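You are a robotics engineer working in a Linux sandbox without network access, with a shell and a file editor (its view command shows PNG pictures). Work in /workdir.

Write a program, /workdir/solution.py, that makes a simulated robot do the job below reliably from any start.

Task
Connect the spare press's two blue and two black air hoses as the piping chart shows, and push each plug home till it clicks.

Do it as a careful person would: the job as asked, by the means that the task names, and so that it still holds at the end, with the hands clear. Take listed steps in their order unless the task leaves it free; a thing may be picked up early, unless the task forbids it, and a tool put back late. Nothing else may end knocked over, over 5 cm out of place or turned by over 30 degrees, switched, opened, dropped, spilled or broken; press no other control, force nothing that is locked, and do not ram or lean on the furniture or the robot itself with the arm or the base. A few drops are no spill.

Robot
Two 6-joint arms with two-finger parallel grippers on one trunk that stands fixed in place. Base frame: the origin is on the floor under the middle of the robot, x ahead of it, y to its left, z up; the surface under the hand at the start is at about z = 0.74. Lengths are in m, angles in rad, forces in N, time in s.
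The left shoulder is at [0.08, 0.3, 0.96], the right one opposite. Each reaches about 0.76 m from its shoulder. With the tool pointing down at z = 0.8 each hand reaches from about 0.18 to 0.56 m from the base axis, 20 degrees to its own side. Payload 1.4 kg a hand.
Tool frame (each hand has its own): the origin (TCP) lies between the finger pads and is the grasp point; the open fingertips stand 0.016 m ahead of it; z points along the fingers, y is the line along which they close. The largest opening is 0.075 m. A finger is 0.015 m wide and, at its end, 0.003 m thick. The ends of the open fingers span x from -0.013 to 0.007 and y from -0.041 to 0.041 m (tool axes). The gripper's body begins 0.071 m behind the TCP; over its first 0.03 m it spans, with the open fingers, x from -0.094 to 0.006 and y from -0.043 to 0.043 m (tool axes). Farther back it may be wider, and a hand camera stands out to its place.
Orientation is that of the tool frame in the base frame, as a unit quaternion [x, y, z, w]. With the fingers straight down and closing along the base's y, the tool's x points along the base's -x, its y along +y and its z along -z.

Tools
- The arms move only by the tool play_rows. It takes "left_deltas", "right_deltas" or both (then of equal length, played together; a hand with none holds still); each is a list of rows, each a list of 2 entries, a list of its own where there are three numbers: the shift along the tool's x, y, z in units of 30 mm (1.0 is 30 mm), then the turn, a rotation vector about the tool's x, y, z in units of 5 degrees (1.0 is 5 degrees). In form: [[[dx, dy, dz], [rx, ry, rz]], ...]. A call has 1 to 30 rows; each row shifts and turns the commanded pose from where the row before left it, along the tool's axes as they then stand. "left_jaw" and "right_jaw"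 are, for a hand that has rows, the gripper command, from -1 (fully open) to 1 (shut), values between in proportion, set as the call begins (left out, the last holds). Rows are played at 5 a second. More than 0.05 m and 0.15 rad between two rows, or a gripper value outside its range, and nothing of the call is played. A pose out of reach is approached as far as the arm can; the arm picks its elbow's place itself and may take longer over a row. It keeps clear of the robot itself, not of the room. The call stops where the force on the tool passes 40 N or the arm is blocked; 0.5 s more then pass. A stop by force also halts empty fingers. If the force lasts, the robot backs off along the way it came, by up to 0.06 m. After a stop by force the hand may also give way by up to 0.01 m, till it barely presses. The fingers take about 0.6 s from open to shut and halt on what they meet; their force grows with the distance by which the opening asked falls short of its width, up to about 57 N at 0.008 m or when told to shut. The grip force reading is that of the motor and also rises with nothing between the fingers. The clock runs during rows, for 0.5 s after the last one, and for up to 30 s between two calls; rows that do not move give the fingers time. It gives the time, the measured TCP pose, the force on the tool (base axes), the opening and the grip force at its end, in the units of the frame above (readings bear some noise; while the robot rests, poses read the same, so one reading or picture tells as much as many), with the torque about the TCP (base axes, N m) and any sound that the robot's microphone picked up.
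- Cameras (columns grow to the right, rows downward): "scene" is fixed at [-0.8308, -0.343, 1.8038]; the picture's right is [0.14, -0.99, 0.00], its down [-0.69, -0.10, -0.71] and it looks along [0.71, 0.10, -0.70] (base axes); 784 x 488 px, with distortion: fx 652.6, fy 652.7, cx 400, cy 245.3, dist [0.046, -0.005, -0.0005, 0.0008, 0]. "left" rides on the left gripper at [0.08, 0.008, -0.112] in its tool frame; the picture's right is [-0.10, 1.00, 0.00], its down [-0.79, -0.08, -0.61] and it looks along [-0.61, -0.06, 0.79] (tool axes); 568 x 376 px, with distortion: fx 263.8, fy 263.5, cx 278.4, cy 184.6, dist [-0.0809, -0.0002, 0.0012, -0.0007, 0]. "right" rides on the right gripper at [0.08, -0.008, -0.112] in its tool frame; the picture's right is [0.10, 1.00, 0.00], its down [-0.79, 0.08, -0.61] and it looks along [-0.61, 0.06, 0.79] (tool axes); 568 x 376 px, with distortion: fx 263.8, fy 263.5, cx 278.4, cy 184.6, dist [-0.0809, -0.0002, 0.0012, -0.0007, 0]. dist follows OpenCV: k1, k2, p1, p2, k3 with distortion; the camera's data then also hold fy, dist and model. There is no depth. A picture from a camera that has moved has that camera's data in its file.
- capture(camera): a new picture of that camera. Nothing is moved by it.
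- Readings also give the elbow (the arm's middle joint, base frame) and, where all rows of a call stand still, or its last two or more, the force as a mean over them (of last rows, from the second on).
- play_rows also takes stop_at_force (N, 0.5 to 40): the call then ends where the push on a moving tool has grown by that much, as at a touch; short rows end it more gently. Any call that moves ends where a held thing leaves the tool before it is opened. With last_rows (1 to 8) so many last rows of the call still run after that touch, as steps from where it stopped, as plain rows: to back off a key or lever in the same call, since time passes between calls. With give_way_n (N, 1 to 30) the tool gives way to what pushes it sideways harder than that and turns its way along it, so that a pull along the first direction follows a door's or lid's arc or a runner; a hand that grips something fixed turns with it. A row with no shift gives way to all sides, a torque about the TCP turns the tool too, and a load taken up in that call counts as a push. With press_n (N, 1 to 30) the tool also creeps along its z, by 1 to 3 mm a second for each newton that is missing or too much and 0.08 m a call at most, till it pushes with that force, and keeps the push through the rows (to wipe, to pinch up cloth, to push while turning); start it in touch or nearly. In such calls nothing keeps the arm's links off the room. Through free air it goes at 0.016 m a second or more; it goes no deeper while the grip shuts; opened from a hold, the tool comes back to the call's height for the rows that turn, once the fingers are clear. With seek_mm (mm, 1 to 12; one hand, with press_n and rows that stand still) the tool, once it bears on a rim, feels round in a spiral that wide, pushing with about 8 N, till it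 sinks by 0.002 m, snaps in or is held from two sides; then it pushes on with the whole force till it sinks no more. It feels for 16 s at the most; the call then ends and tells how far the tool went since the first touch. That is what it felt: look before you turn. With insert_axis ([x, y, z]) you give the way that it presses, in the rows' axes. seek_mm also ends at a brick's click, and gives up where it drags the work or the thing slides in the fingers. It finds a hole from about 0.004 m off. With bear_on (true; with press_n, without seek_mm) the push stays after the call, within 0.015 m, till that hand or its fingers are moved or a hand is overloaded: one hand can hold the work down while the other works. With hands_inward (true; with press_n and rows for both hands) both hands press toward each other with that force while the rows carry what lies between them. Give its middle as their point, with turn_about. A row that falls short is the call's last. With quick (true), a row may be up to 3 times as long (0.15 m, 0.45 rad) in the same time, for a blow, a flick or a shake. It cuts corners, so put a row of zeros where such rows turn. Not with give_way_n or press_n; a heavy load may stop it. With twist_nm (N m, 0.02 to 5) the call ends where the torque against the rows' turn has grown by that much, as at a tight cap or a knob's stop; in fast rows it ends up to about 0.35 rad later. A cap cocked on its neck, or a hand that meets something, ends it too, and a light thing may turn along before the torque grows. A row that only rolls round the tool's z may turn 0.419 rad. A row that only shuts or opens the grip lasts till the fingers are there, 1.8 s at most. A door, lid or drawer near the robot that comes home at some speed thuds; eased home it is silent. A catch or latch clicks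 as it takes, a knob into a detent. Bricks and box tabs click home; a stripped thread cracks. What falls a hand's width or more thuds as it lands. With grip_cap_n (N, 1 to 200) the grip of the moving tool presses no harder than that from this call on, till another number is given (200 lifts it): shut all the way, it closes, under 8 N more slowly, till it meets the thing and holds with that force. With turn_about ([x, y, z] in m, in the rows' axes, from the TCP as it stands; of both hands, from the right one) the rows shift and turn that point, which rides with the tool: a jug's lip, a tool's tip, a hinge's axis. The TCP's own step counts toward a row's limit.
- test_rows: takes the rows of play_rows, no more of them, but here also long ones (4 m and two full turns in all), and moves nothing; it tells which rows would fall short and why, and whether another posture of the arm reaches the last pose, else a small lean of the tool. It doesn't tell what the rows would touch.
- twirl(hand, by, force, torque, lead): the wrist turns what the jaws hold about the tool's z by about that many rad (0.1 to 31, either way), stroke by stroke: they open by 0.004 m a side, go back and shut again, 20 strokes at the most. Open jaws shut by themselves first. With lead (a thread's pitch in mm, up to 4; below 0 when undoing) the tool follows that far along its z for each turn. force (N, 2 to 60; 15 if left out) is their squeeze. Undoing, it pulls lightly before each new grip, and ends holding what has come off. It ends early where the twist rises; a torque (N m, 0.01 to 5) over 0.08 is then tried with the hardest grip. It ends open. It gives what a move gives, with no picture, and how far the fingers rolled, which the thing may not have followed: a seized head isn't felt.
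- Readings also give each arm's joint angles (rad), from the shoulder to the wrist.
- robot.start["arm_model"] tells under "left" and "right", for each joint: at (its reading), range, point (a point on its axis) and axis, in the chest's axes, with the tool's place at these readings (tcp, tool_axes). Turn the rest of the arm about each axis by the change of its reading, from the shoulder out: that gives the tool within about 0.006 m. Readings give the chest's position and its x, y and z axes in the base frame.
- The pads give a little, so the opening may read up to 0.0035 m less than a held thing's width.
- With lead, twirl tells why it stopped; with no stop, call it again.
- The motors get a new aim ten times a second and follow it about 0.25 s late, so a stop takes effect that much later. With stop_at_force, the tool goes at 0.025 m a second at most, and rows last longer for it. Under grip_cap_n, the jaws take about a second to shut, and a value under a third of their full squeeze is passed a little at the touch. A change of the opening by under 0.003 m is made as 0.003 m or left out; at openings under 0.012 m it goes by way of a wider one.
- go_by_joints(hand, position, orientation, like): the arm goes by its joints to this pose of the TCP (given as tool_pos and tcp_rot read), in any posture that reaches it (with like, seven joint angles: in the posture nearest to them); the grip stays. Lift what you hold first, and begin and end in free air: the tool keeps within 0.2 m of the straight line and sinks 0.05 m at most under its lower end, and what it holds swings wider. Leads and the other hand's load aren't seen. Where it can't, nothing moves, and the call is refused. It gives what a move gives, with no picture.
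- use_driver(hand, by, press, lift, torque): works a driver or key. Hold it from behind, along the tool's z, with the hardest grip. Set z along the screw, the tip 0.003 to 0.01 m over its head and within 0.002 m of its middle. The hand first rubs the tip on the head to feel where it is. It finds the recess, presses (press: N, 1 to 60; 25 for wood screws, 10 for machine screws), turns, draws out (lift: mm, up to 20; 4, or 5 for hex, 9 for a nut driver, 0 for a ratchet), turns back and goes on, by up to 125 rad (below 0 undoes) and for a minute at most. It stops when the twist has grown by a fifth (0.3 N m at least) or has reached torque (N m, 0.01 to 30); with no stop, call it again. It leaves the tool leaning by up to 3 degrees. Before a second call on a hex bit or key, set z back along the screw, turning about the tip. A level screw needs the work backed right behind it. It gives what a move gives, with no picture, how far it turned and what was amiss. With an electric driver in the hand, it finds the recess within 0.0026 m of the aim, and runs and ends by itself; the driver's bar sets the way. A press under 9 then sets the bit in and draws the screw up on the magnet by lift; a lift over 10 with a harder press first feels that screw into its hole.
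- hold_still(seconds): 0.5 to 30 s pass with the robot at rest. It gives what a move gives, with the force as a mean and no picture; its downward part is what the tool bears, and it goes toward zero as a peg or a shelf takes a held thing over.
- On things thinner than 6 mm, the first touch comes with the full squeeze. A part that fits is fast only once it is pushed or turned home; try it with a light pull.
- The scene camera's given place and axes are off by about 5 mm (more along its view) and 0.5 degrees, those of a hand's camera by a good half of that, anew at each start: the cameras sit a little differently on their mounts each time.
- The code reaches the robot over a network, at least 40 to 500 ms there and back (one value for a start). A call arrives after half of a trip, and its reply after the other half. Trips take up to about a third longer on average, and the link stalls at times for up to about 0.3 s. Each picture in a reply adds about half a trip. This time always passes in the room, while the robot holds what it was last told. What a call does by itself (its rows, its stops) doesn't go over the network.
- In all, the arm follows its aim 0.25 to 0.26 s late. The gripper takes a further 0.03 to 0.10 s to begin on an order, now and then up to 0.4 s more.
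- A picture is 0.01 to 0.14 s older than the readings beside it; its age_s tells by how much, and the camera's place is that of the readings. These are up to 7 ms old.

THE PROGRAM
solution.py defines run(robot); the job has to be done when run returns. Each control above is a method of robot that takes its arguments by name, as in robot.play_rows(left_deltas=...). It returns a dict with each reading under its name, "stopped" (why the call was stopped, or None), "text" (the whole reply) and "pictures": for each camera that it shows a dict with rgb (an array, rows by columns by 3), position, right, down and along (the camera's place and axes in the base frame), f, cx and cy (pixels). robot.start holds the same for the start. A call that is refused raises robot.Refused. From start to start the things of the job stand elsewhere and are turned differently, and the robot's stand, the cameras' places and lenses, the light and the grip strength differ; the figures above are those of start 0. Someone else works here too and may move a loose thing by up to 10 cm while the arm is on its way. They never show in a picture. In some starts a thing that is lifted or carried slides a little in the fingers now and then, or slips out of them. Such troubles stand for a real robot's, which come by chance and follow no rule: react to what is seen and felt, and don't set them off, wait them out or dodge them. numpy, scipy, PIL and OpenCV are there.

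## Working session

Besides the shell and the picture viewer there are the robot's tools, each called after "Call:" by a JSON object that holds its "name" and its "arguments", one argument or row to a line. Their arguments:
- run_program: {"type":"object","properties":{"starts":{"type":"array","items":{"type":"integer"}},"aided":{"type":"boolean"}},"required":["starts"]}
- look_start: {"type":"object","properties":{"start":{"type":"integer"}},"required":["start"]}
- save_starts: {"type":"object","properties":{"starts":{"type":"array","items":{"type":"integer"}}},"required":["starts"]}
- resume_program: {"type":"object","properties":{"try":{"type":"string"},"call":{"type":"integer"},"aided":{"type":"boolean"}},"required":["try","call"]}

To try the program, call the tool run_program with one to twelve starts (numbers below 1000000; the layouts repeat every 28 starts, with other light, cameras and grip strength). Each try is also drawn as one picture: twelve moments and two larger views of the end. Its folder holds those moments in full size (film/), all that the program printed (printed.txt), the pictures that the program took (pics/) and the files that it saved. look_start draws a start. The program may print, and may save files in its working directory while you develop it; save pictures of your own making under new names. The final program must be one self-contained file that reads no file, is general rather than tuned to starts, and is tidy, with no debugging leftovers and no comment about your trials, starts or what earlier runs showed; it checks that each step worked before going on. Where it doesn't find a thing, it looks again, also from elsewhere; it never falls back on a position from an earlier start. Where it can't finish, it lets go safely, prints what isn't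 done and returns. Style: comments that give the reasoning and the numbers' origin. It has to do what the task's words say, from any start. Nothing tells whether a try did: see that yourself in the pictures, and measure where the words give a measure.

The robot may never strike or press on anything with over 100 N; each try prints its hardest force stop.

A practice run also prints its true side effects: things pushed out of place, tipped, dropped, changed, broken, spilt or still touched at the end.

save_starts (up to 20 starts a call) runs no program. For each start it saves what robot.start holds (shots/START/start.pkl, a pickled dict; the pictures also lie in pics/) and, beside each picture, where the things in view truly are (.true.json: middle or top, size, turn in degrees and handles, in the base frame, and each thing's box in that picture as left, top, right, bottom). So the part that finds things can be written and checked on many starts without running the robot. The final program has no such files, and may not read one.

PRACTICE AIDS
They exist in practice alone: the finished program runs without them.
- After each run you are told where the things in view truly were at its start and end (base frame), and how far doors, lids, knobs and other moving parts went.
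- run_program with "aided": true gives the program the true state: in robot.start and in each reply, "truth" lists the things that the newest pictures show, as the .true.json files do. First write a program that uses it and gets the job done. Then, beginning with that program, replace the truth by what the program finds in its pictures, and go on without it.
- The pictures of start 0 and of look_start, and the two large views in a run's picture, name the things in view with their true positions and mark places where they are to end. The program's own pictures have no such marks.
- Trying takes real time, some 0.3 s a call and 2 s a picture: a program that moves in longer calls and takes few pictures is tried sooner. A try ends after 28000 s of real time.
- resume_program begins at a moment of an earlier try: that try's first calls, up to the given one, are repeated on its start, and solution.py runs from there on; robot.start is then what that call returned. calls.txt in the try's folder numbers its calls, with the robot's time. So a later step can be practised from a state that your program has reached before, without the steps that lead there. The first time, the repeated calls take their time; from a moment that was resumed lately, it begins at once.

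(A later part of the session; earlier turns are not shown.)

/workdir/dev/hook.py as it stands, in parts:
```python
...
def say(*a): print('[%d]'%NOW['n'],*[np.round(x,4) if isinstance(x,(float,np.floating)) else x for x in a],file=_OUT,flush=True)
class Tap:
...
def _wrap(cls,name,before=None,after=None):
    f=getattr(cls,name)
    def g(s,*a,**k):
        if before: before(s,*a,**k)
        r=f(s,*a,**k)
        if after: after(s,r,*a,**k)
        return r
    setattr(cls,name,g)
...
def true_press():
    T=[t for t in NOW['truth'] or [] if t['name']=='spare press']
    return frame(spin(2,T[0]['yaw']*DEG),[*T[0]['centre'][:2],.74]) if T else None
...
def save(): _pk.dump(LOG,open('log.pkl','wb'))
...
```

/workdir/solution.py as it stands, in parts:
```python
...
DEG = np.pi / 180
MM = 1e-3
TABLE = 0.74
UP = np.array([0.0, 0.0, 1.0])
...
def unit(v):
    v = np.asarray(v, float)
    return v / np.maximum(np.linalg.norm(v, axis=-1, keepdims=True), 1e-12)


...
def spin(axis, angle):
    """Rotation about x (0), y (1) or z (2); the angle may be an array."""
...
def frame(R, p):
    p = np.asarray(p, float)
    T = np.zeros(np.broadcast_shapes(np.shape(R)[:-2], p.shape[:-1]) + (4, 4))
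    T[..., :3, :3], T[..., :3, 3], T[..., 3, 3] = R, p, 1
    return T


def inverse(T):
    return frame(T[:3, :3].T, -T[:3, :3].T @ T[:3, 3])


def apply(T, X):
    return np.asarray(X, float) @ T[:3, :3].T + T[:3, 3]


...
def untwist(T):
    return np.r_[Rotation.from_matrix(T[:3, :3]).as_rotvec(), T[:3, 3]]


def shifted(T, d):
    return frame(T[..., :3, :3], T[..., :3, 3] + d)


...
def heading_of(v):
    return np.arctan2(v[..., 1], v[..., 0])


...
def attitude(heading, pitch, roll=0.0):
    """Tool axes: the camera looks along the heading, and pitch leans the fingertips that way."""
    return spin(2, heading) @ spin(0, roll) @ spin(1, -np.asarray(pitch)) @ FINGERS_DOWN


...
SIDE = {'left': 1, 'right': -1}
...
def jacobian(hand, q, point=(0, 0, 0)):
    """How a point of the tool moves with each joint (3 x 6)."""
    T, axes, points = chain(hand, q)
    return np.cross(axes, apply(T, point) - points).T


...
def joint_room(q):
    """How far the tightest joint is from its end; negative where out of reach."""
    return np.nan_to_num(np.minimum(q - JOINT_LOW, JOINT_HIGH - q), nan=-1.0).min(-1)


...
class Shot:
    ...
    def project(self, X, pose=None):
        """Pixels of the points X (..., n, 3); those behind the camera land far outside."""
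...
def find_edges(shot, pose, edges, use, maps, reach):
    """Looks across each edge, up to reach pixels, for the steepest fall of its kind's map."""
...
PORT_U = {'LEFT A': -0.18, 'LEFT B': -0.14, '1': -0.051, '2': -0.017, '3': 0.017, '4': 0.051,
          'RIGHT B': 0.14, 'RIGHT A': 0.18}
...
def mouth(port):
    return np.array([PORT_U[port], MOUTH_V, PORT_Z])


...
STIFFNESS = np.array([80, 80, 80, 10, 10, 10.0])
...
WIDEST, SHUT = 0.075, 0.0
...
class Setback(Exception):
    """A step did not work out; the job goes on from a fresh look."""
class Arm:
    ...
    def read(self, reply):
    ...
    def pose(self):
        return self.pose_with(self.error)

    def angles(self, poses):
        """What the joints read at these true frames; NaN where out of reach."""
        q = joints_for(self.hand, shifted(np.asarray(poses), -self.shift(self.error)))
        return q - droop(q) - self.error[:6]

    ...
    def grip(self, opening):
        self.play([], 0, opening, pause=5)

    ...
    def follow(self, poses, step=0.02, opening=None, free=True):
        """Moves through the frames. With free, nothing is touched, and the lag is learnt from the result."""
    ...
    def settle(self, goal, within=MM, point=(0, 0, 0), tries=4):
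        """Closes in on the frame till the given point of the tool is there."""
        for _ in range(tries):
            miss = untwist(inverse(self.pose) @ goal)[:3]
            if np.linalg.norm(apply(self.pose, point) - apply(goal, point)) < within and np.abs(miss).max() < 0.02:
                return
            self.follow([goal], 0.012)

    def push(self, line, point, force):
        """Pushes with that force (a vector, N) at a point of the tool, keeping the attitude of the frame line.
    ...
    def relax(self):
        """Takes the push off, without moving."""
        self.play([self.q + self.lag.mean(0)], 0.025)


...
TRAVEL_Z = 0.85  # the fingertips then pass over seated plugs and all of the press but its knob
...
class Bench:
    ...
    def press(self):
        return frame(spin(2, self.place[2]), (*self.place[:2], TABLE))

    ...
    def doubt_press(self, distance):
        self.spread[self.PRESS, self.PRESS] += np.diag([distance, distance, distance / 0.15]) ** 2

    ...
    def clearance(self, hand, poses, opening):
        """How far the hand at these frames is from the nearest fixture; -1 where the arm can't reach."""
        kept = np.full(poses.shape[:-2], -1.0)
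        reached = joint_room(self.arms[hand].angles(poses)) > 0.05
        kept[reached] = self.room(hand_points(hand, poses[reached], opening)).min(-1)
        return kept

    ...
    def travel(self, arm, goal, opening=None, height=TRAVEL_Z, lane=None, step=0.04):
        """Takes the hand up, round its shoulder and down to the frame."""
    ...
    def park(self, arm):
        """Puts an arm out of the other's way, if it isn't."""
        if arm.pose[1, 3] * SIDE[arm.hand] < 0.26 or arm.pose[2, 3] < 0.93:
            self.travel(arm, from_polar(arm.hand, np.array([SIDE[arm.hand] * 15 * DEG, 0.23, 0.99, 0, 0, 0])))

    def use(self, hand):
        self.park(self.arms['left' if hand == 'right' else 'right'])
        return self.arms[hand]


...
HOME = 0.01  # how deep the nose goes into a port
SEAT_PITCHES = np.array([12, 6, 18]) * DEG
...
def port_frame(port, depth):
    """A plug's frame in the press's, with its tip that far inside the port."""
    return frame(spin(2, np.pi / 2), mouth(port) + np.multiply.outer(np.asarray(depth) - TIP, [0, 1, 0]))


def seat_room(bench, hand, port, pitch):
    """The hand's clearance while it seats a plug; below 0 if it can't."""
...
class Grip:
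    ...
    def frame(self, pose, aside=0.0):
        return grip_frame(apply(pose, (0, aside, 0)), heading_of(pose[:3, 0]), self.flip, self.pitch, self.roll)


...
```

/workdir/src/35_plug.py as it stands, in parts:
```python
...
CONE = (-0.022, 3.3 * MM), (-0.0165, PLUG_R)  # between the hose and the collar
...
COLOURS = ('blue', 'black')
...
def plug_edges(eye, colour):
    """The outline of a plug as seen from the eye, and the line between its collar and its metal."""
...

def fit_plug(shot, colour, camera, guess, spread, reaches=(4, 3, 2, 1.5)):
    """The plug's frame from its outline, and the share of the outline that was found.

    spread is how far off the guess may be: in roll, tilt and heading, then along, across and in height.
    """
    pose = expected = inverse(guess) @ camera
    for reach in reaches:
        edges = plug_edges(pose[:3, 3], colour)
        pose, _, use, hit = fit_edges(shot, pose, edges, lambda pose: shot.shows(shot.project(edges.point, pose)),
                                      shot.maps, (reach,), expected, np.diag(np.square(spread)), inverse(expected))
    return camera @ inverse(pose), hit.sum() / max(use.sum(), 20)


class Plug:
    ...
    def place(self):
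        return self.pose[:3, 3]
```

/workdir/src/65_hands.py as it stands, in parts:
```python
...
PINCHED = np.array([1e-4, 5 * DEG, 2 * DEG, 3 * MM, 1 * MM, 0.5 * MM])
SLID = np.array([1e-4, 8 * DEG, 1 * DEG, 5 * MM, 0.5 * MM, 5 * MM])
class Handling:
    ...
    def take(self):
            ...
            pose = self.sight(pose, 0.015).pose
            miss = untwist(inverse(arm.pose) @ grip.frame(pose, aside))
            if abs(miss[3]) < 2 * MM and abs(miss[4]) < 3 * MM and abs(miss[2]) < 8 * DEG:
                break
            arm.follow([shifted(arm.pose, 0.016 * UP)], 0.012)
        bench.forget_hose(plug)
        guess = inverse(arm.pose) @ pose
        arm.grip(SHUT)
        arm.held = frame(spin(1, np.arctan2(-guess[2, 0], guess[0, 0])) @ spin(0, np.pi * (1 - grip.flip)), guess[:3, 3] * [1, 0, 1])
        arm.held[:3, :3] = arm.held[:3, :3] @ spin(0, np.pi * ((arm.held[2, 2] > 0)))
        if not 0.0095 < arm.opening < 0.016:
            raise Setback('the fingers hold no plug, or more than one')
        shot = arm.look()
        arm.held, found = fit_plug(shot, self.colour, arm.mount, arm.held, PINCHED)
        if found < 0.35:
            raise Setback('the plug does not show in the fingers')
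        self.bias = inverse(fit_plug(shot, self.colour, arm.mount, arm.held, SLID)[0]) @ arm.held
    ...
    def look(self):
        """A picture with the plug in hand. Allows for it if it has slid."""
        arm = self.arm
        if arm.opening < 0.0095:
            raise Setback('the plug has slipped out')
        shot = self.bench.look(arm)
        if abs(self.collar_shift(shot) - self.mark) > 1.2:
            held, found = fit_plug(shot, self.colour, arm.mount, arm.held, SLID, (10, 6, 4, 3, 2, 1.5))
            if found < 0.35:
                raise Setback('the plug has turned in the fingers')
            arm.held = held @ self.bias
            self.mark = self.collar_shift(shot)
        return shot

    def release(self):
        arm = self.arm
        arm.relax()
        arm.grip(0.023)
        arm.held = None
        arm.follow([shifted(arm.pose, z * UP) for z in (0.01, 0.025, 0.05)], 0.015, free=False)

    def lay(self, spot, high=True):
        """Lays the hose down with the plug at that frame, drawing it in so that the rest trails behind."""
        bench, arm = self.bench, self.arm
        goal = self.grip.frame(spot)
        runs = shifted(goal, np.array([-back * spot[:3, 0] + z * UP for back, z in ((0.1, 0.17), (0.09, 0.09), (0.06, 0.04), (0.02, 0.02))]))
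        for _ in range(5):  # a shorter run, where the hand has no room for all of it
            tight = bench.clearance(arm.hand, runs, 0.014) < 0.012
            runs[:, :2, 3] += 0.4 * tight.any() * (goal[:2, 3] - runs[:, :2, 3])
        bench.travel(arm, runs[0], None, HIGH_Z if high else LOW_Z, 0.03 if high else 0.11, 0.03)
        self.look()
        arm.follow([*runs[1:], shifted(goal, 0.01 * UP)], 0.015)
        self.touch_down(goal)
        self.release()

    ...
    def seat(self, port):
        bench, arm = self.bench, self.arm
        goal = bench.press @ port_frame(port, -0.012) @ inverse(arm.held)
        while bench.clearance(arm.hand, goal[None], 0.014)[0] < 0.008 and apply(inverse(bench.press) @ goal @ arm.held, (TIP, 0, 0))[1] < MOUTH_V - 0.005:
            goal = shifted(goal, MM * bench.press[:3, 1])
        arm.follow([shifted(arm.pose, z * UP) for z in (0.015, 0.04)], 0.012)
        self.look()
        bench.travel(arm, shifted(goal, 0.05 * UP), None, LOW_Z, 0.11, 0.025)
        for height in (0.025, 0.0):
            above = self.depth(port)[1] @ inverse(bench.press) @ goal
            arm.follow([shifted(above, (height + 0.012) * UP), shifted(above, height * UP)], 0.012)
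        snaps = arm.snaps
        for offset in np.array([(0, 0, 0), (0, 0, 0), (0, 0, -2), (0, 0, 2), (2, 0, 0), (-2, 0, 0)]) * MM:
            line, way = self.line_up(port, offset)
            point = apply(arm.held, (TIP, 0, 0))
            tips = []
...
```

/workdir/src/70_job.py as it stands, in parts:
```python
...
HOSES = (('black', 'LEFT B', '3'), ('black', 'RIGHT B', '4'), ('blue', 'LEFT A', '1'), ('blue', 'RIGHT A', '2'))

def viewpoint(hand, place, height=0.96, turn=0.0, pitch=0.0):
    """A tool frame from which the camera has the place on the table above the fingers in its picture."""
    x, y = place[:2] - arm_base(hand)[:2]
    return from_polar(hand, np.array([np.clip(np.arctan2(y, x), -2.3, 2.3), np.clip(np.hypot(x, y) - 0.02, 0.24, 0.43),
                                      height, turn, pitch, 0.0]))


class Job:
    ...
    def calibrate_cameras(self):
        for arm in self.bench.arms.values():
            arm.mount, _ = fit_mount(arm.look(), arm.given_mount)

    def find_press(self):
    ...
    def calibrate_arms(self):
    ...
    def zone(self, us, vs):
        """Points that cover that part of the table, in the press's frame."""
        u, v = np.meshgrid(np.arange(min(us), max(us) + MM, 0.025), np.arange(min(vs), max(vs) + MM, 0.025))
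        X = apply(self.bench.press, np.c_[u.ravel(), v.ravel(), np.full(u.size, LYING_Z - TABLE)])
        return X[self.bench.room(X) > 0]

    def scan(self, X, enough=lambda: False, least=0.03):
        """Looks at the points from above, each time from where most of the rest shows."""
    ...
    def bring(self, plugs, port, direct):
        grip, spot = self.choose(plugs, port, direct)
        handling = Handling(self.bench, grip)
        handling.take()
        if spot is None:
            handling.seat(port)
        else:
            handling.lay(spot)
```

```bash
cd /workdir; python3 - <<'E'
s=open('src/35_plug.py').read()
# names for the parts of the outline
s=s.replace('''def fit_plug(shot''','''def cone_shift(shot, colour, pose):
    """How much wider than expected the plug's cone shows (pixels), which tells that it lies farther back.

    Light and blur widen the hose behind it alike, so that is taken off.
    """
    edges = plug_edges(pose[:3, 3], colour)
    rear = edges.point[:, 0] < CONE[1][0]
    found, normal, _ = find_edges(shot, pose, edges, rear, shot.maps, 4)
    wider, hose = ((found - shot.project(edges.point[rear], pose)) * normal).sum(1), edges.point[rear, 0] < CONE[0][0]
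    return wider[~hose].mean() - wider[hose].mean()


def fit_plug(shot''')
open('src/35_plug.py','w').write(s)
s=open('src/65_hands.py').read()
a=s.index("        arm.held = frame(spin(1, np.arctan2");b=s.index("    def release(self)")
s=s[:a]+'''        # The pads centre the plug and turn it along themselves.
        along = unit(guess[:3, 0] * [1, 0, 1])
        across = np.array([0, np.sign(guess[1, 1]), 0])
        arm.held = frame(np.c_[along, across, np.cross(along, across)], guess[:3, 3] * [1, 0, 1])
        if not 0.0095 < arm.opening < 0.016:
            raise Setback('the fingers hold no plug, or more than one')
        arm.follow([shifted(arm.pose, z * UP) for z in (0.015, 0.04)], 0.012)
        shot = arm.look()  # out of the hand's deep shadow
        arm.held, found = fit_plug(shot, self.colour, arm.mount, arm.held, PINCHED)
        if found < 0.35:
            raise Setback('the plug does not show in the fingers')
        self.bias = inverse(fit_plug(shot, self.colour, arm.mount, arm.held, SLID)[0]) @ arm.held
        self.mark = cone_shift(shot, self.colour, inverse(arm.held) @ arm.mount)

    def look(self):
        """A picture with the plug in hand. Allows for it if it has slid."""
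        arm = self.arm
        if arm.opening < 0.0095:
            raise Setback('the plug has slipped out')
        shot = self.bench.look(arm)
        if abs(cone_shift(shot, self.colour, inverse(arm.held) @ arm.mount) - self.mark) > 0.7:
            held, found = fit_plug(shot, self.colour, arm.mount, arm.held, SLID, (10, 6, 4, 3, 2, 1.5))
            if found < 0.45:
                raise Setback('the plug has turned in the fingers')
            arm.held = held @ self.bias
            self.mark = cone_shift(shot, self.colour, inverse(arm.held) @ arm.mount)
        return shot

'''+s[b:]
s=s.replace('''        arm.follow([shifted(arm.pose, z * UP) for z in (0.015, 0.04)], 0.012)
        self.look()
        bench.travel(arm, shifted(goal, 0.05''','''        bench.travel(arm, shifted(goal, 0.05''')
s=s.replace('''        self.look()
        arm.follow([*runs[1:]''','''        if arm.opening < 0.0095:
            raise Setback('the plug has slipped out')
        arm.follow([*runs[1:]''')
open('src/65_hands.py','w').write(s)

s=open('src/70_job.py').read()
s+='''
    def room_wanted(self):
        """How far each end of the press should go back for the hand to fit between the ports and the platform."""
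        bench, start = self.bench, self.bench.place
        ports = [port for port in PORT_U if port not in bench.plugged]
        best = -np.inf, None
        for left, right in sorted(np.ndindex(9, 9), key=lambda steps: sum(steps) + max(steps)):
            left, right = 0.006 * left, 0.006 * right
            moved = bench.chart @ frame(spin(2, (right - left) / 0.36), (0, (left + right) / 2, 0))
            if left + right > 2 * MOST_SHIFT:
                continue
            bench.place = np.r_[moved[:2, 3], heading_of(moved[:3, 0])]
            room = min(max(seat_room(bench, hand, port, SEAT_PITCHES[1]) for hand in SIDE) for port in ports)
            best = max(best, (room, (left, right)))
            if room > 0.011:
                break
        bench.place = start
        return best[1]

    def shove(self, port, distance):
        """Slides one end of the press back, with the side of the shut fingers against that port's fitting."""
        bench, way, options = self.bench, self.bench.press[:3, 1], []
        for hand in SIDE:
            for facing in (1, -1):
                point = np.array([-3, 4.5 * facing, 6]) * MM
                for pitch in (0.0, 12 * DEG, -8 * DEG):
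                    R = attitude(heading_of(facing * bench.press[:3, 0]), pitch)
                    line = frame(R, apply(bench.press, mouth(port)) - R @ point)
                    q = bench.arms[hand].angles(shifted(line, distance * way))
                    room = bench.clearance(hand, shifted(line, np.outer([-0.012], way)), SHUT)[0]
                    if room > 0.002 and joint_room(q) > 0:
                        aim = q + jacobian(hand, q, point).T @ way * 24 / STIFFNESS
                        options.append((min(room, 0.012) * 40 + min(joint_room(aim), 0.4) - abs(pitch), hand, line, point))
        if not options:
            raise Setback('the press cannot be reached')
        _, hand, line, point = max(options, key=lambda option: option[0])
        arm, near = bench.use(hand), -0.009 * way
        bench.travel(arm, shifted(line, near + 0.06 * UP), SHUT)
        before = bench.press
        bench.look(arm)
        line = bench.press @ inverse(before) @ line
        arm.follow([shifted(line, near + z * UP) for z in (0.03, 0.012)], 0.012)
        arm.settle(shifted(line, near), 1.5 * MM)
        arm.follow([line], 0.012, free=False)
        for force in (4, 9, 13):
            arm.push(line, point, force * way)
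        start = last = way @ apply(arm.pose, point)
        for _ in range(40):  # the force grows only while the press stands still
            arm.push(line, point, force * way)
            now = way @ apply(arm.pose, point)
            if now - start > distance + 0.3 * MM * (force - 13) or force > 26:
                break
            force, last = force + 0.9 * (now - last < 2.5 * MM), now
        arm.relax()
        arm.follow([shifted(arm.pose, -0.012 * way), shifted(arm.pose, -0.012 * way + 0.05 * UP)], 0.012, free=False)
        bench.doubt_press(0.02)
        bench.place = bench.place + np.r_[0.35 * way[:2], np.sign(PORT_U[port]) / 0.275] * max(now - start, 0)
        self.look_at_press(arm, PORT_U[port] / 2)

    def look_at_press(self, arm, u=0.0):
        bench = self.bench
        for turn in (0, 30, -30):
            bench.travel(arm, viewpoint(arm.hand, apply(bench.press, (u, -0.03, 0)), 0.95, turn * DEG), 0.02)
            if bench.look(arm, search=True).view is not None:
                return
        raise Setback('the press is out of sight')

    def make_room(self):
        bench, wanted = self.bench, np.array(self.room_wanted())
        for _ in range(8):
            now = inverse(bench.chart) @ bench.press
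            short = wanted - apply(now, [(-0.18, 0, 0), (0.18, 0, 0)])[:, 1]
            room = min(max(seat_room(bench, hand, port, SEAT_PITCHES[1]) for hand in SIDE) for port in PORT_U)
            spare = MOST_SHIFT - np.linalg.norm(now[:2, 3])
            if room > 0.009 or short.max() < 0.003 or spare < 0.002:
                return
            self.shove(('LEFT A', 'RIGHT A')[short.argmax()], min(short.max() + 0.004, 0.03, spare / 0.5))

    def side_zone(self, side):
        return self.zone((side * 0.16, side * 0.52), (-0.36, 0.12))

    def plugs_at(self, colour, side, beyond):
        """The loose plugs of that colour which lie so far or farther to that side of the press's middle."""
        back = inverse(self.bench.press)
        return [plug for plug in self.bench.loose if plug.colour == colour and side * apply(back, plug.place)[0] > beyond]

    def step(self):
        """Does the next thing that is wanted. Returns False when nothing is."""
        bench = self.bench
        # Both hoses of a colour lie at one end of the press, so one has to go to the other end. With one
        # at each end, there is no doubt later which plugs belong together. The tighter end is cleared first.
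        for colour in COLOURS[::1 if bench.place[1] < 0 else -1]:
            ends = {int(np.sign(PORT_U[outer])): outer for kind, outer, _ in HOSES if kind == colour}
            if not bench.plugged & set(ends.values()):
                counts = {side: len(self.plugs_at(colour, side, 0.2)) for side in ends}
                side = min(counts, key=counts.get)
                if counts[side] == 0 or counts[-side] > 2 > counts[side] or len(self.plugs_at(colour, -side, -0.2)) > 2 > counts[side]:
                    self.bring(self.plugs_at(colour, -side, -0.2), ends[side], False)
                    return True
        # Black first, as its ports lie between the blue ones; the outer port first, so that the
        # other plug trails on the open table beyond the press's end.
        for colour, outer, inner in HOSES:
            side = np.sign(PORT_U[outer])
            for port in (outer, inner):
                if port not in bench.plugged:
                    self.bring(self.plugs_at(colour, side, -0.1), port, True)
                    return True
        return False

    def recover(self):
        """Lets go of whatever is held, as low as there is room, and lifts the hands."""
        bench = self.bench
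        for arm in bench.arms.values():
            if arm.held is not None:
                arm.relax()
                if arm.opening > 0.004:
                    drop = np.arange(0, arm.pose[2, 3] - TABLE - 0.022, 0.01)
                    clear = np.minimum.accumulate(bench.clearance(arm.hand, shifted(arm.pose, -np.outer(drop, UP)), 0.025)) > 0.006
                    if clear.any():
                        arm.follow([shifted(arm.pose, -drop[clear][-1] * UP)], 0.015, free=False)
                arm.grip(0.023)
                arm.held = None
            if arm.pose[2, 3] < TRAVEL_Z:
                arm.follow([shifted(arm.pose, z * UP) for z in (0.02, 0.05)], 0.015, free=False)

    def run(self):
        bench = self.bench
        self.calibrate_cameras()
        self.find_press()
        self.calibrate_arms()
        self.make_room()
        self.stale = self.zone((-0.52, 0.52), (-0.36, 0.12))
        for _ in range(40):
            try:
                self.scan(self.stale, least=0.015)
                if not self.step():
                    break
            except Setback as why:
                print(why)
                self.recover()
                self.stale = self.zone((-0.52, 0.52), (-0.36, 0.12))
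        for arm in bench.arms.values():
            bench.park(arm)
'''
s=s.replace('''        if spot is None:
            handling.seat(port)
        else:
            handling.lay(spot)
''','''        if spot is None:
            handling.seat(port)
        else:
            handling.lay(spot)
        X, end = self.zone((-0.56, 0.56), (-0.4, 0.16)), self.bench.arms[grip.hand].pose
        self.stale = X[np.min([np.linalg.norm(X - apply(T, (-0.04, 0, 0)), axis=1)
                               for T in (grip.plug.pose, spot if spot is not None else self.bench.press @ port_frame(port, HOME))], axis=0) < 0.17]
''').replace("X, end = self.zone((-0.56, 0.56), (-0.4, 0.16)), self.bench.arms[grip.hand].pose","X = self.zone((-0.56, 0.56), (-0.4, 0.16))")
s=s.replace('''

def viewpoint(''','''MOST_SHIFT = 0.04  # the press may be moved by 5 cm, and seating the plugs may add a little


def viewpoint(''',1).replace("'2'))\nMOST","'2'))\nMOST")
open('src/70_job.py','w').write(s)
E
sed -i "s/'2'))MOST_SHIFT/'2'))\nMOST_SHIFT/" src/70_job.py; head -12 src/70_job.py
cat >> dev/hook.py <<'E'
def _b(s,r,port,d):
    b=s.bench;P=true_press();say('shoved',port,d,'F',NOW.get('F'),'moved',(untwist(inverse(b.chart)@b.press)/np.repeat([DEG,MM],3))[2:5].round(1),'err',None if P is None else ((b.press-P)[:2,3]*1e3).round(1),'room',[round(1e3*max(seat_room(b,h,p,SEAT_PITCHES[1]) for h in SIDE)) for p in PORT_U])
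_wrap(Job,'shove',after=_b)
_wrap(Job,'room_wanted',after=lambda s,r:say('room wanted',r))
_wrap(Job,'recover',lambda s:say('SETBACK',_sys.exc_info()[1],_tb.extract_tb(_sys.exc_info()[2])[-1].name))
def run(robot):
    robot=Tap(robot);j=Job(robot);t0=_time.process_time()
    try: j.run()
    except Exception: _tb.print_exc(file=_sys.stdout,limit=-3)
    print('plugged',sorted(j.bench.plugged),'cpu %d'%(_time.process_time()-t0));save()
E
cat > dev/build.sh <<'E'
cd /workdir; cat src/*.py dev/hook.py $1 > solution.py; python3 -m pyflakes solution.py 2>/dev/null | grep -v redefinition | head; python3 -c "compile(open('solution.py').read(),'s','exec')"
E
sh dev/build.sh
```

```text
# ---------------------------------------------------------------- the job

# The piping chart: each hose's colour, its port on a cylinder and its port on the valve.
HOSES = (('black', 'LEFT B', '3'), ('black', 'RIGHT B', '4'), ('blue', 'LEFT A', '1'), ('blue', 'RIGHT A', '2'))
MOST_SHIFT = 0.04  # the press may be moved by 5 cm, and seating the plugs may add a little


def viewpoint(hand, place, height=0.96, turn=0.0, pitch=0.0):
    """A tool frame from which the camera has the place on the table above the fingers in its picture."""
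    x, y = place[:2] - arm_base(hand)[:2]
```

Call:
{"name": "run_program", "arguments": {
  "starts": [2],
  "aided": true
}}

```text
start 2: the program ran to its end; ended at 2514 s after 1298 calls; force stops 0; side effects: none; picture: runs/022_start2/film.png
truly, at the start (base frame, m): blue air hose middle [0.35, -0.299, 0.748]; blue hose plug middle [0.239, -0.319, 0.747], turned -90.0 degrees; blue hose plug middle [0.24, -0.276, 0.747], turned -92.0 degrees; blue air hose middle [0.419, -0.265, 0.746]; blue hose plug middle [0.34, -0.195, 0.747], turned -136.0 degrees; blue hose plug middle [0.314, -0.23, 0.747], turned -114.0 degrees; black air hose middle [0.276, 0.312, 0.744]; black hose plug middle [0.388, 0.296, 0.747], turned 69.0 degrees; black hose plug middle [0.375, 0.258, 0.747], turned 61.0 degrees; black air hose middle [0.393, 0.362, 0.744]; black hose plug middle [0.506, 0.377, 0.747], turned 85.0 degrees; black hose plug middle [0.503, 0.337, 0.747], turned 77.0 degrees; spare press middle [0.517, -0.001, 0.787], turned -87.0 degrees; piping chart middle [0.72, -0.017, 0.873], turned -91.0 degrees
truly, at the end (base frame, m): blue air hose middle [0.417, -0.439, 0.746]; blue hose plug middle [0.452, -0.298, 0.747], turned 154.0 degrees; blue hose plug middle [0.552, -0.484, 0.747], turned 91.0 degrees; blue air hose middle [0.304, 0.508, 0.745]; blue hose plug middle [0.454, 0.518, 0.747], turned 93.0 degrees; black air hose middle [0.36, 0.042, 0.77]; black hose plug middle [0.441, 0.134, 0.786], turned 98.0 degrees; black hose plug middle [0.448, -0.02, 0.786], turned 89.0 degrees; black air hose middle [0.344, -0.168, 0.765]; black hose plug middle [0.441, -0.14, 0.798], turned 98.0 degrees; black hose plug middle [0.453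, -0.143, 0.785], turned 89.0 degrees
the fingers hold no plug, or more than one
the plug has turned in the fingers
no plug can be taken
no plug can be taken
no plug can be taken
no plug can be taken
no plug can be taken
no plug can be taken
no plug can be taken
no plug can be taken
no plug can be taken
no plug can be taken
no plug can be taken
no plug can be taken
no plug can be taken
no plug can be taken
no plug can be taken
no plug can be taken
no plug can be taken
no plug can be taken
no plug can be taken
no plug can be taken
no plug can be taken
no plug can be taken
no plug can be taken
no plug can be taken
no plug can be taken
no plug can be taken
no plug can be taken
no plug can be taken
no plug can be taken
plugged ['3', 'LEFT B', 'RIGHT B'] cpu 98
```

```bash
cd /workdir; ls src dev; wc -l src/*.py; cat runs/022_start2/log.txt | head -150
```

```text
dev:
ba.pkl
ba2.pkl
build.sh
cam.py
e1.py
e10.py
e11.py
e12.py
e13.py
e2.py
e3.py
e4.py
e5.py
e6.py
e7.py
e8.py
e9.py
explib.py
hook.py
kin0.py
last.py
lay2.py
layouts.py
lib.py
lib2.py
m.png
montage.py
p1.py
p10.py
p11.py
p12.py
p2.py
p3.py
p4.py
p5.py
p6.py
p7.py
p8.py
p9.py
pm.py
stops.pkl
t1.py
t10.py
t11.py
t12.py
t13.py
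t2.py
t3.py
t4.py
t5.py
t6.py
t7.py
t8.py
t9.py
v1.py
v2.py
v3.py
v4.py
v5.py
v6.py
v7.py
v8.py
x1.py
x2.py
z.png

src:
10_kin.py
20_cam.py
30_press.py
35_plug.py
40_arm.py
50_bench.py
60_plan.py
65_hands.py
70_job.py
  161 src/10_kin.py
  172 src/20_cam.py
  134 src/30_press.py
  160 src/35_plug.py
  157 src/40_arm.py
  246 src/50_bench.py
  136 src/60_plan.py
  170 src/65_hands.py
  245 src/70_job.py
 1581 total
[23] room wanted (0.0, 0.0)
[41] scan a(-339,3,-11)0.0 a(-265,-127,-28)0.0 a(-302,-112,-23)0.0 u(304,-289,177)0.4 u(262,-286,173)0.1 u(218,-213,154)0.0 u(184,-185,130)0.1 a(-378,5,-6)0.0
[42] take blue (218,-213,154) right flip 1 pitch 12 roll 0 crowd 0.01
[55]   touch True [-0.9 -0.7  0.9]
[63]   touch True [-0.1  0.3  0.3]
[67]  held [4.4 0.1 9.3] tilt 11.2 true (5, 0.786) w 0.0123 bias [-0.9 -0.1 -0.6] faces [ 15. -15.] crowd 0.00
[67] lay (80,-200,-90) ()
[75]   touch True [0.2 0.9 0.7]
[75]   release, last F None
[88] scan a(-338,3,-11)0.0 a(-302,-112,-23)0.0 a(-378,5,-6)0.0 a(-269,-132,-17)0.6 u(-145,-87,22)0.1 u(176,-208,-141)0.0 u(132,-236,-150)0.2 u(78,-195,-77)0.1
[89] take blue (78,-195,-77) left flip 0 pitch 12 roll 0 crowd 0.08
[102]   touch True [ 1.1 -2.4  3.3]
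[106]  held [-4.5  0.  12.4] tilt 2.2 true (2, 0.781) w 0.0123 bias [-0.1 -0.   0.1] faces [ 15. -15.] crowd 0.02
[106] lay (-519,-39,0) ()
[114]   touch True [ 1.2  1.4 -1.8]
[114]   release, last F None
[129] scan a(-267,-127,-26)0.0 a(-304,-110,-21)0.0 a(-338,2,-9)0.2 u(-520,-45,8)0.2 a(-395,0,-4)0.0 u(177,-209,-141)0.1 u(134,-237,-150)0.2
[129] take blue (177,-209,-141) right flip 1 pitch 12 roll 0 crowd 0.07
[142]   touch True [0.4 0.1 0.3]
[151]   touch True [-0.7 -0.3  0.3]
[155]  held [3.1 0.2 9.8] tilt 5.8 true (0, 0.786) w 0.0123 bias [0.8 0.  0.8] faces [ 15. -15.] crowd 0.00
[155] lay (280,-80,74) ()
[165]   touch True [ 2.8 -0.6 -1.5]
[165]   release, last F None
[177] scan a(-267,-127,-26)0.0 a(-303,-110,-21)0.0 a(-338,2,-9)0.2 u(-520,-45,8)0.2 a(-394,0,-4)0.0 u(287,-81,59)0.1 u(479,14,-4)0.5
[178] take black (-394,0,-4) left flip 0 pitch 12 roll 0 crowd 0.00
[191]   touch True [ 0.1  0.1 -4.3]
[203]   touch True [ 0.6  0.1 -2.1]
[207]  held [-5.   0.1 10.8] tilt 1.2 true (1, 0.782) w 0.0123 bias [-2.8  0.2  2.8] faces [ 15. -15.] crowd 0.00
[207] lay (-119,-160,60) ()
[215]   touch True [ 0.7 -1.1  1.6]
[215]   release, last F None
[229] scan u(287,-81,59)0.1 u(479,14,-4)0.5 a(-301,-355,80)0.6 a(160,-140,-53)0.2 u(-523,-42,12)0.4 a(-91,-144,38)0.2 a(-303,-115,-19)0.0 a(-266,-131,-24)0.0
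[229] take black (-91,-144,38) right flip 0 pitch 12 roll 0 crowd 0.18
[242]   touch True [ 0.8 -0.6  0.4]
[254]   touch True [1.8 1.8 0.2]
[265]   touch True [ 3.9  4.6 -0.5]
[268] SETBACK the fingers hold no plug, or more than one take
[293] scan a(-301,-355,80)0.6 u(-526,-43,4)0.0 u(488,4,-6)0.0 a(162,-136,-43)0.3 u(299,-75,61)0.1 a(-264,-128,-32)0.1 a(-301,-112,-23)0.1 a(-89,-138,35)0.5
[293] take black (162,-136,-43) right flip 0 pitch 12 roll 0 crowd 0.30
[306]   touch True [2.2 0.8 0.1]
[310]  held [-8.3  0.  12.6] tilt 3.1 true (2, 0.787) w 0.0123 bias [-1.6 -0.1  1.7] faces [ 15. -15.] crowd 0.00
[310] lay (360,-39,-29) ()
[319]   touch True [ 0.7 -0.2 -1.2]
[319]   release, last F None
[331] scan a(-301,-355,80)0.6 u(-526,-43,4)0.0 a(-264,-128,-32)0.1 a(-301,-112,-23)0.1 a(169,-124,55)0.0 u(483,7,-6)0.4 u(298,-74,49)0.4 a(347,-39,-13)0.0
[331] take black (169,-124,55) right flip 0 pitch 12 roll 0 crowd 0.00
[341]   touch True [ 1.8  0.3 -0. ]
[345]  held [-6.8 -0.1 12. ] tilt -0.9 true (0, 0.783) w 0.0123 bias [-0.2 -0.   0.2] faces [ 15. -15.] crowd 0.00
[345] lay (360,0,-30) ()
[351]   touch True [2.1 0.4 4. ]
[351]   release, last F None
[361] scan a(-301,-355,80)0.6 u(-526,-43,4)0.0 a(-264,-128,-32)0.1 a(-301,-112,-23)0.1 a(412,-208,-113)0.0 u(488,7,-6)0.0 a(375,-15,-53)0.3 u(303,-71,53)0.7
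[361] take black (-301,-112,-23) left flip 0 pitch 12 roll 0 crowd 0.07
[372]   touch True [ 2.7 -0.2  0.8]
[376]  held [-4.9 -0.  12.1] tilt 1.5 true (1, 0.787) w 0.0123 bias [-1.7  0.1  1.6] faces [ 15. -15.] crowd 0.00
[376] seat LEFT B
[379]   tip [ -1.  -14.2  51. ] [ 0. -0.]   true [ -1.9 -16.   51.9] dir [ 1. -0.] press [517.  -1.]
[381]   tip [  1.  -11.5  24.4] [-0.  0.]   true [  0.4 -12.1  25.2] dir [1. 1.] press [517.  -1.]
[383]   tip [  1.6 -13.1  -0.7] [ 0. -0.]   true [  1.3 -13.2   0.2] dir [1. 1.] press [517.  -1.]
[387]   tip [-1.1 -6.8 -2.3] [ 0. -0.]   true [-1.4 -7.  -0.8] dir [1. 1.] press [517.  -1.]
[390]   tip [-0.5 -5.   0.6] [ 0. -1.]   true [-1.3 -5.   1.9] dir [ 1. -0.] press [517.  -1.]
[394]   tip [-0.4 -4.6 -1. ] [ 0. -0.]   true [-1.3 -5.  -0.1] dir [ 1. -0.] press [517.  -1.]
[400]   tip [0.2 2.5 0.6] [-0.  1.]   true [-0.3  1.9  0.6] dir [ 0. -1.] press [517.  -1.]
[403]   tip [ 0.5  6.3 -0. ] [0. 0.]   true [-1.5  5.   0.6] dir [-1. -1.] press [518.  -1.]
[407]    > ['heard: snap']
[408]   tip [ 0.1 11.   0.3] [0. 1.]   true [-0.8 10.   0.9] dir [ 0. -0.] press [518.  -1.]
[408]   release, last F 18.8
[417] scan a(-301,-355,80)0.6 a(412,-208,-113)0.0 u(488,7,-6)0.0 a(375,-16,-53)0.3 u(303,-71,53)0.7 u(-520,-41,10)0.4 a(-204,-105,42)0.2
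[417] take black (-204,-105,42) left flip 0 pitch 12 roll 0 crowd 0.24
[430]   touch True [ 2.2 -1.6  0.6]
[434]  held [-6.1 -0.1 12.3] tilt 2.0 true (4, 0.782) w 0.0123 bias [ 0. -0. -0.] faces [ 15. -15.] crowd 0.00
[434] seat 3
[437]   tip [ -2.9 -14.8  51.3] [ 0. -1.]   true [ -3.8 -18.1  53.2] dir [1. 1.] press [518.  -1.]
[439]   tip [ 2.7 -5.8 28.8] [0. 1.]   true [ 2.1 -8.4 30.9] dir [2. 3.] press [518.  -1.]
[441]   tip [ -1.6 -11.6   2.2] [-0.  0.]   true [ -2.5 -14.2   4.6] dir [1. 2.] press [518.  -1.]
[445]   tip [-0.2 -7.8 -3.8] [-0. -1.]   true [ -1.3 -10.2  -1.8] dir [1. 1.] press [518.  -1.]
[449]   tip [ 0.4 -4.8 -1.3] [ 0. -0.]   true [ 0.2 -7.3  0.6] dir [2. 2.] press [518.  -1.]
[453]   tip [ 0.5 -2.   0.8] [-0.  0.]   true [-0.  -4.3  2.6] dir [1. 2.] press [518.  -1.]
[456]   tip [-2.  2.  5.] [1. 1.]   true [-2.5 -0.2  7.6] dir [2. 2.] press [518.  -1.]
[459]   tip [-2.   2.1  5.1] [1. 0.]   true [-2.1 -0.2  7.6] dir [3. 2.] press [518.  -1.]
[462]   tip [-6.8 -4.9  2.9] [ 0. -0.]   true [-6.7 -4.9  3.6] dir [2. 2.] press [518.  -1.]
[466]   tip [-0.7 -4.  -0.3] [0. 0.]   true [-0.7 -4.3  0.6] dir [2. 2.] press [518.  -1.]
[470]   tip [-0.2 -4.3 -1. ] [ 0. -0.]   true [-0.7 -4.3 -0.4] dir [2. 2.] press [518.  -1.]
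[474]   tip [ 1.3 -3.  -0.3] [-0.  0.]   true [ 1.4 -3.4  0.6] dir [2. 2.] press [518.  -1.]
[480]   tip [-2.7 -0.1  2.8] [0. 0.]   true [-2.5 -0.2  3.6] dir [2. 2.] press [518.  -1.]
[483]   tip [-2.6  0.8  2.5] [0. 0.]   true [-3.5 -0.1  3.2] dir [2. 1.] press [518.  -1.]
[486]   tip [-6.7 -5.9 -8.3] [ 0. -1.]   true [-6.8 -5.9 -8.1] dir [ 2. -0.] press [518.  -1.]
[490]   tip [-1.4 -5.5 -2.8] [ 0. -0.]   true [-1.8 -6.2 -2.8] dir [2. 1.] press [518.  -1.]
[494]   tip [ 0.3 -3.8 -2.9] [0. 0.]   true [ 0.3 -4.3 -2.4] dir [2. 2.] press [518.  -1.]
[498]   SLID [ 0.  -2.7 -0.8  2.8 -0.1 -2.2]
[498]   tip [ 1.3 -0.9 -0.2] [1. 3.]   true [ 0.3 -4.3  1.2] dir [2. 1.] press [518.  -1.]
[504]   tip [-0.   3.5 -1.3] [0. 0.]   true [-0.8  0.8  0.9] dir [ 1. -0.] press [518.  -1.]
[507]   tip [-0.1  6.9 -1.4] [1. 0.]   true [-0.6  3.8  0.9] dir [ 1. -0.] press [518.  -1.]
[512]    > ['heard: snap']
[513]   tip [ 0.1 12.2 -1.4] [1. 0.]   true [-0.3  8.7  0.9] dir [ 1. -0.] press [518.  -1.]
[513]   release, last F 19.7
[523] scan a(-303,-356,79)0.6 a(411,-216,-114)0.0 u(489,0,-7)0.0 a(376,-23,-54)0.3 u(-519,-39,9)0.4 u(303,-73,56)1.6
[524] take black (411,-216,-114) right flip 0 pitch 12 roll 0 crowd 0.00
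[535]   touch True [1.2 0.1 0.8]
[539]  held [-5.  -0.1 12.3] tilt 1.7 true (4, 0.787) w 0.0123 bias [-1.  -0.1  1.1] faces [ 15. -15.] crowd 0.00
[539] seat RIGHT B
[542]   tip [ 1.  -9.5 49.9] [-0. -0.]   true [  1.  -12.8  51.9] dir [2. 3.] press [518.  -1.]
[544]   tip [-1.6 -7.9 25.3] [0. 1.]   true [ -1.5 -10.7  28.3] dir [3. 4.] press [518.  -1.]
[546]   tip [ -0.2 -11.8  -0.6] [-1. -0.]   true [ -0.1 -14.8   1.9] dir [2. 3.] press [518.  -1.]
[550]   tip [-0.4 -4.9 -0.8] [-0. -0.]   true [-0.7 -7.7  1.9] dir [2. 3.] press [518.  -1.]
[554]   tip [ 0.6 -4.9 -1.2] [-0. -0.]   true [ 0.3 -7.8  0.9] dir [2. 3.] press [518.  -1.]
[558]   tip [ 0.4 -4.3  0.3] [ 0. -0.]   true [ 0.7 -6.8  2.9] dir [3. 3.] press [518.  -1.]
[561]   tip [-1.3  1.7  4.2] [0. 1.]   true [-1.  -0.7  7.3] dir [3. 4.] press [518.  -1.]
[564]   tip [-1.2  1.8  4.6] [0. 0.]   true [-1.  -0.7  7.3] dir [3. 4.] press [518.  -1.]
[567]   tip [ 0.5 -5.4  1.9] [0. 0.]   true [ 0.8 -5.8  2.9] dir [3. 3.] press [518.  -1.]
[571]   tip [ 0.8 -6.1 -0.3] [-0. -0.]   true [ 0.4 -6.8  0.9] dir [2. 3.] press [518.  -1.]
[575]   tip [ 0.9 -6.6 -3.1] [-0. -0.]   true [ 1.3 -7.8 -2.1] dir [2. 3.] press [518.  -1.]
[578]   tip [-0.5 -2.4  0.6] [-0.  0.]   true [-0.5 -3.7  1.9] dir [2. 3.] press [518.  -1.]
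[581]   tip [-1.1  0.3  2. ] [-0.  0.]   true [-1.  -0.7  3.3] dir [3. 4.] press [518.  -1.]
[584]   tip [-0.8  0.9  1.3] [-0.  0.]   true [-0.9  0.3  3.3] dir [3. 4.] press [518.  -1.]
[587]   tip [ 0.8 -3.4 -1.5] [ 0. -0.]   true [ 0.5 -3.7 -1.8] dir [2. 1.] press [518.  -1.]
[591]   SLID [-0.  -1.9  0.3  2.3  0.4 -1.5]
[591]   tip [ 0.5 -1.9 -2.1] [-0.  2.]   true [ 0.1 -4.7 -0.8] dir [1. 1.] press [518.  -1.]
[594]   SLID [ 0.  -4.3 -0.3  2.1  0.1  0.4]
[594]   tip [-0.9  5.7  5.1] [0. 5.]   true [-2.   0.   0.8] dir [-3. -9.] press [518.  -1.]
[597]   tip [-0.8  7.1  5. ] [0. 5.]   true [-2.2  2.   0.4] dir [ -4. -10.] press [518.  -1.]
[603]    > ['stopped in row 1 (right hand): the arm was blocked; the commanded pose is now the measured one']
[603]   push 20.6 stopped in row 1 (right hand): the arm was blocked; the commanded pose is now the measured one
[604]    > ['stopped in row 16 (right hand): the arm was blocked; the commanded pose is now the measured one']
[604]   push 21.5 stopped in row 16 (right hand): the arm was blocked; the commanded pose is now the measured one
[605]    > ['stopped in row 16 (right hand): the arm was blocked; the commanded pose is now the measured one']
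[605]   push 22.4 stopped in row 16 (right hand): the arm was blocked; the commanded pose is now the measured one
[606]    > ['stopped in row 17 (right hand): the arm was blocked; the commanded pose is now the measured one']
[606]   push 23.3 stopped in row 17 (right hand): the arm was blocked; the commanded pose is now the measured one
[607]    > ['stopped in row 18 (right hand): the arm was blocked; the commanded pose is now the measured one']
[607]   push 24.2 stopped in row 18 (right hand): the arm was blocked; the commanded pose is now the measured one
[608]    > ['stopped in row 18 (right hand): the arm was blocked; the commanded pose is now the measured one']
[608]   push 25.1 stopped in row 18 (right hand): the arm was blocked; the commanded pose is now the measured one
[609]    > ['stopped in row 18 (right hand): the arm was blocked; the commanded pose is now the measured one']
[609]   push 26.0 stopped in row 18 (right hand): the arm was blocked; the commanded pose is now the measured one
[612]   tip [-0.5  5.1  5.2] [1. 5.]   true [-2.3 -0.1  1.1] dir [ -4. -11.] press [518.  -1.]
[616]   tip [-0.9 -2.2  2.2] [-0.  0.]   true [-3.7 -8.6 -2.6] dir [ -7. -16.] press [518.  -1.]
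[620]   tip [ 0.3 -5.3  0.5] [ 0. -0.]   true [ -1.9 -11.7  -3.6] dir [ -7. -16.] press [518.  -1.]
[624]   tip [-0.8  0.2  5.1] [-0.  0.]   true [-3.6 -5.5  0.7] dir [ -7. -15.] press [518.  -1.]
[630]   tip [-0.7  6.7  4.6] [0. 1.]   true [-2.9  0.7  1.4] dir [ -6. -13.] press [518.  -1.]
[633]   tip [-0.7  7.4  4.4] [0. 0.]   true [-2.9  1.6  1.1] dir [ -6. -14.] press [518.  -1.]
[636]   SLID [ 0.  10.2  0.   2.   0.1 -3.8]
[636]   tip [ 0.7 -1.3 -1.7] [  0. -11.]   true [-2.2 -4.4 -2.9] dir [ -6. -14.] press [518.  -1.]
[640]   tip [ 3.6 -7.6 -1.4] [ 0. -0.]   true [  3.2 -10.   -2.5] dir [-1. -4.] press [518.  -1.]
[643]   tip [ 1.4 -2.9  0.8] [-0.  0.]   true [ 0.4 -5.8 -0.5] dir [-1. -4.] press [518.  -1.]
[647]   tip [ 1.7 -3.5 -1.2] [-0. -0.]   true [ 1.3 -6.9 -2.5] dir [-1. -4.] press [518.  -1.]
[653]   tip [-0.4  3.7  1.6] [0. 1.]   true [-0.9  1.3  1.2] dir [ 0. -2.] press [518.  -1.]
[656]   tip [-0.5  6.5  1.4] [0. 1.]   true [-0.8  4.3  1.2] dir [ 0. -2.] press [518.  -1.]
[660]    > ['heard: snap']
```

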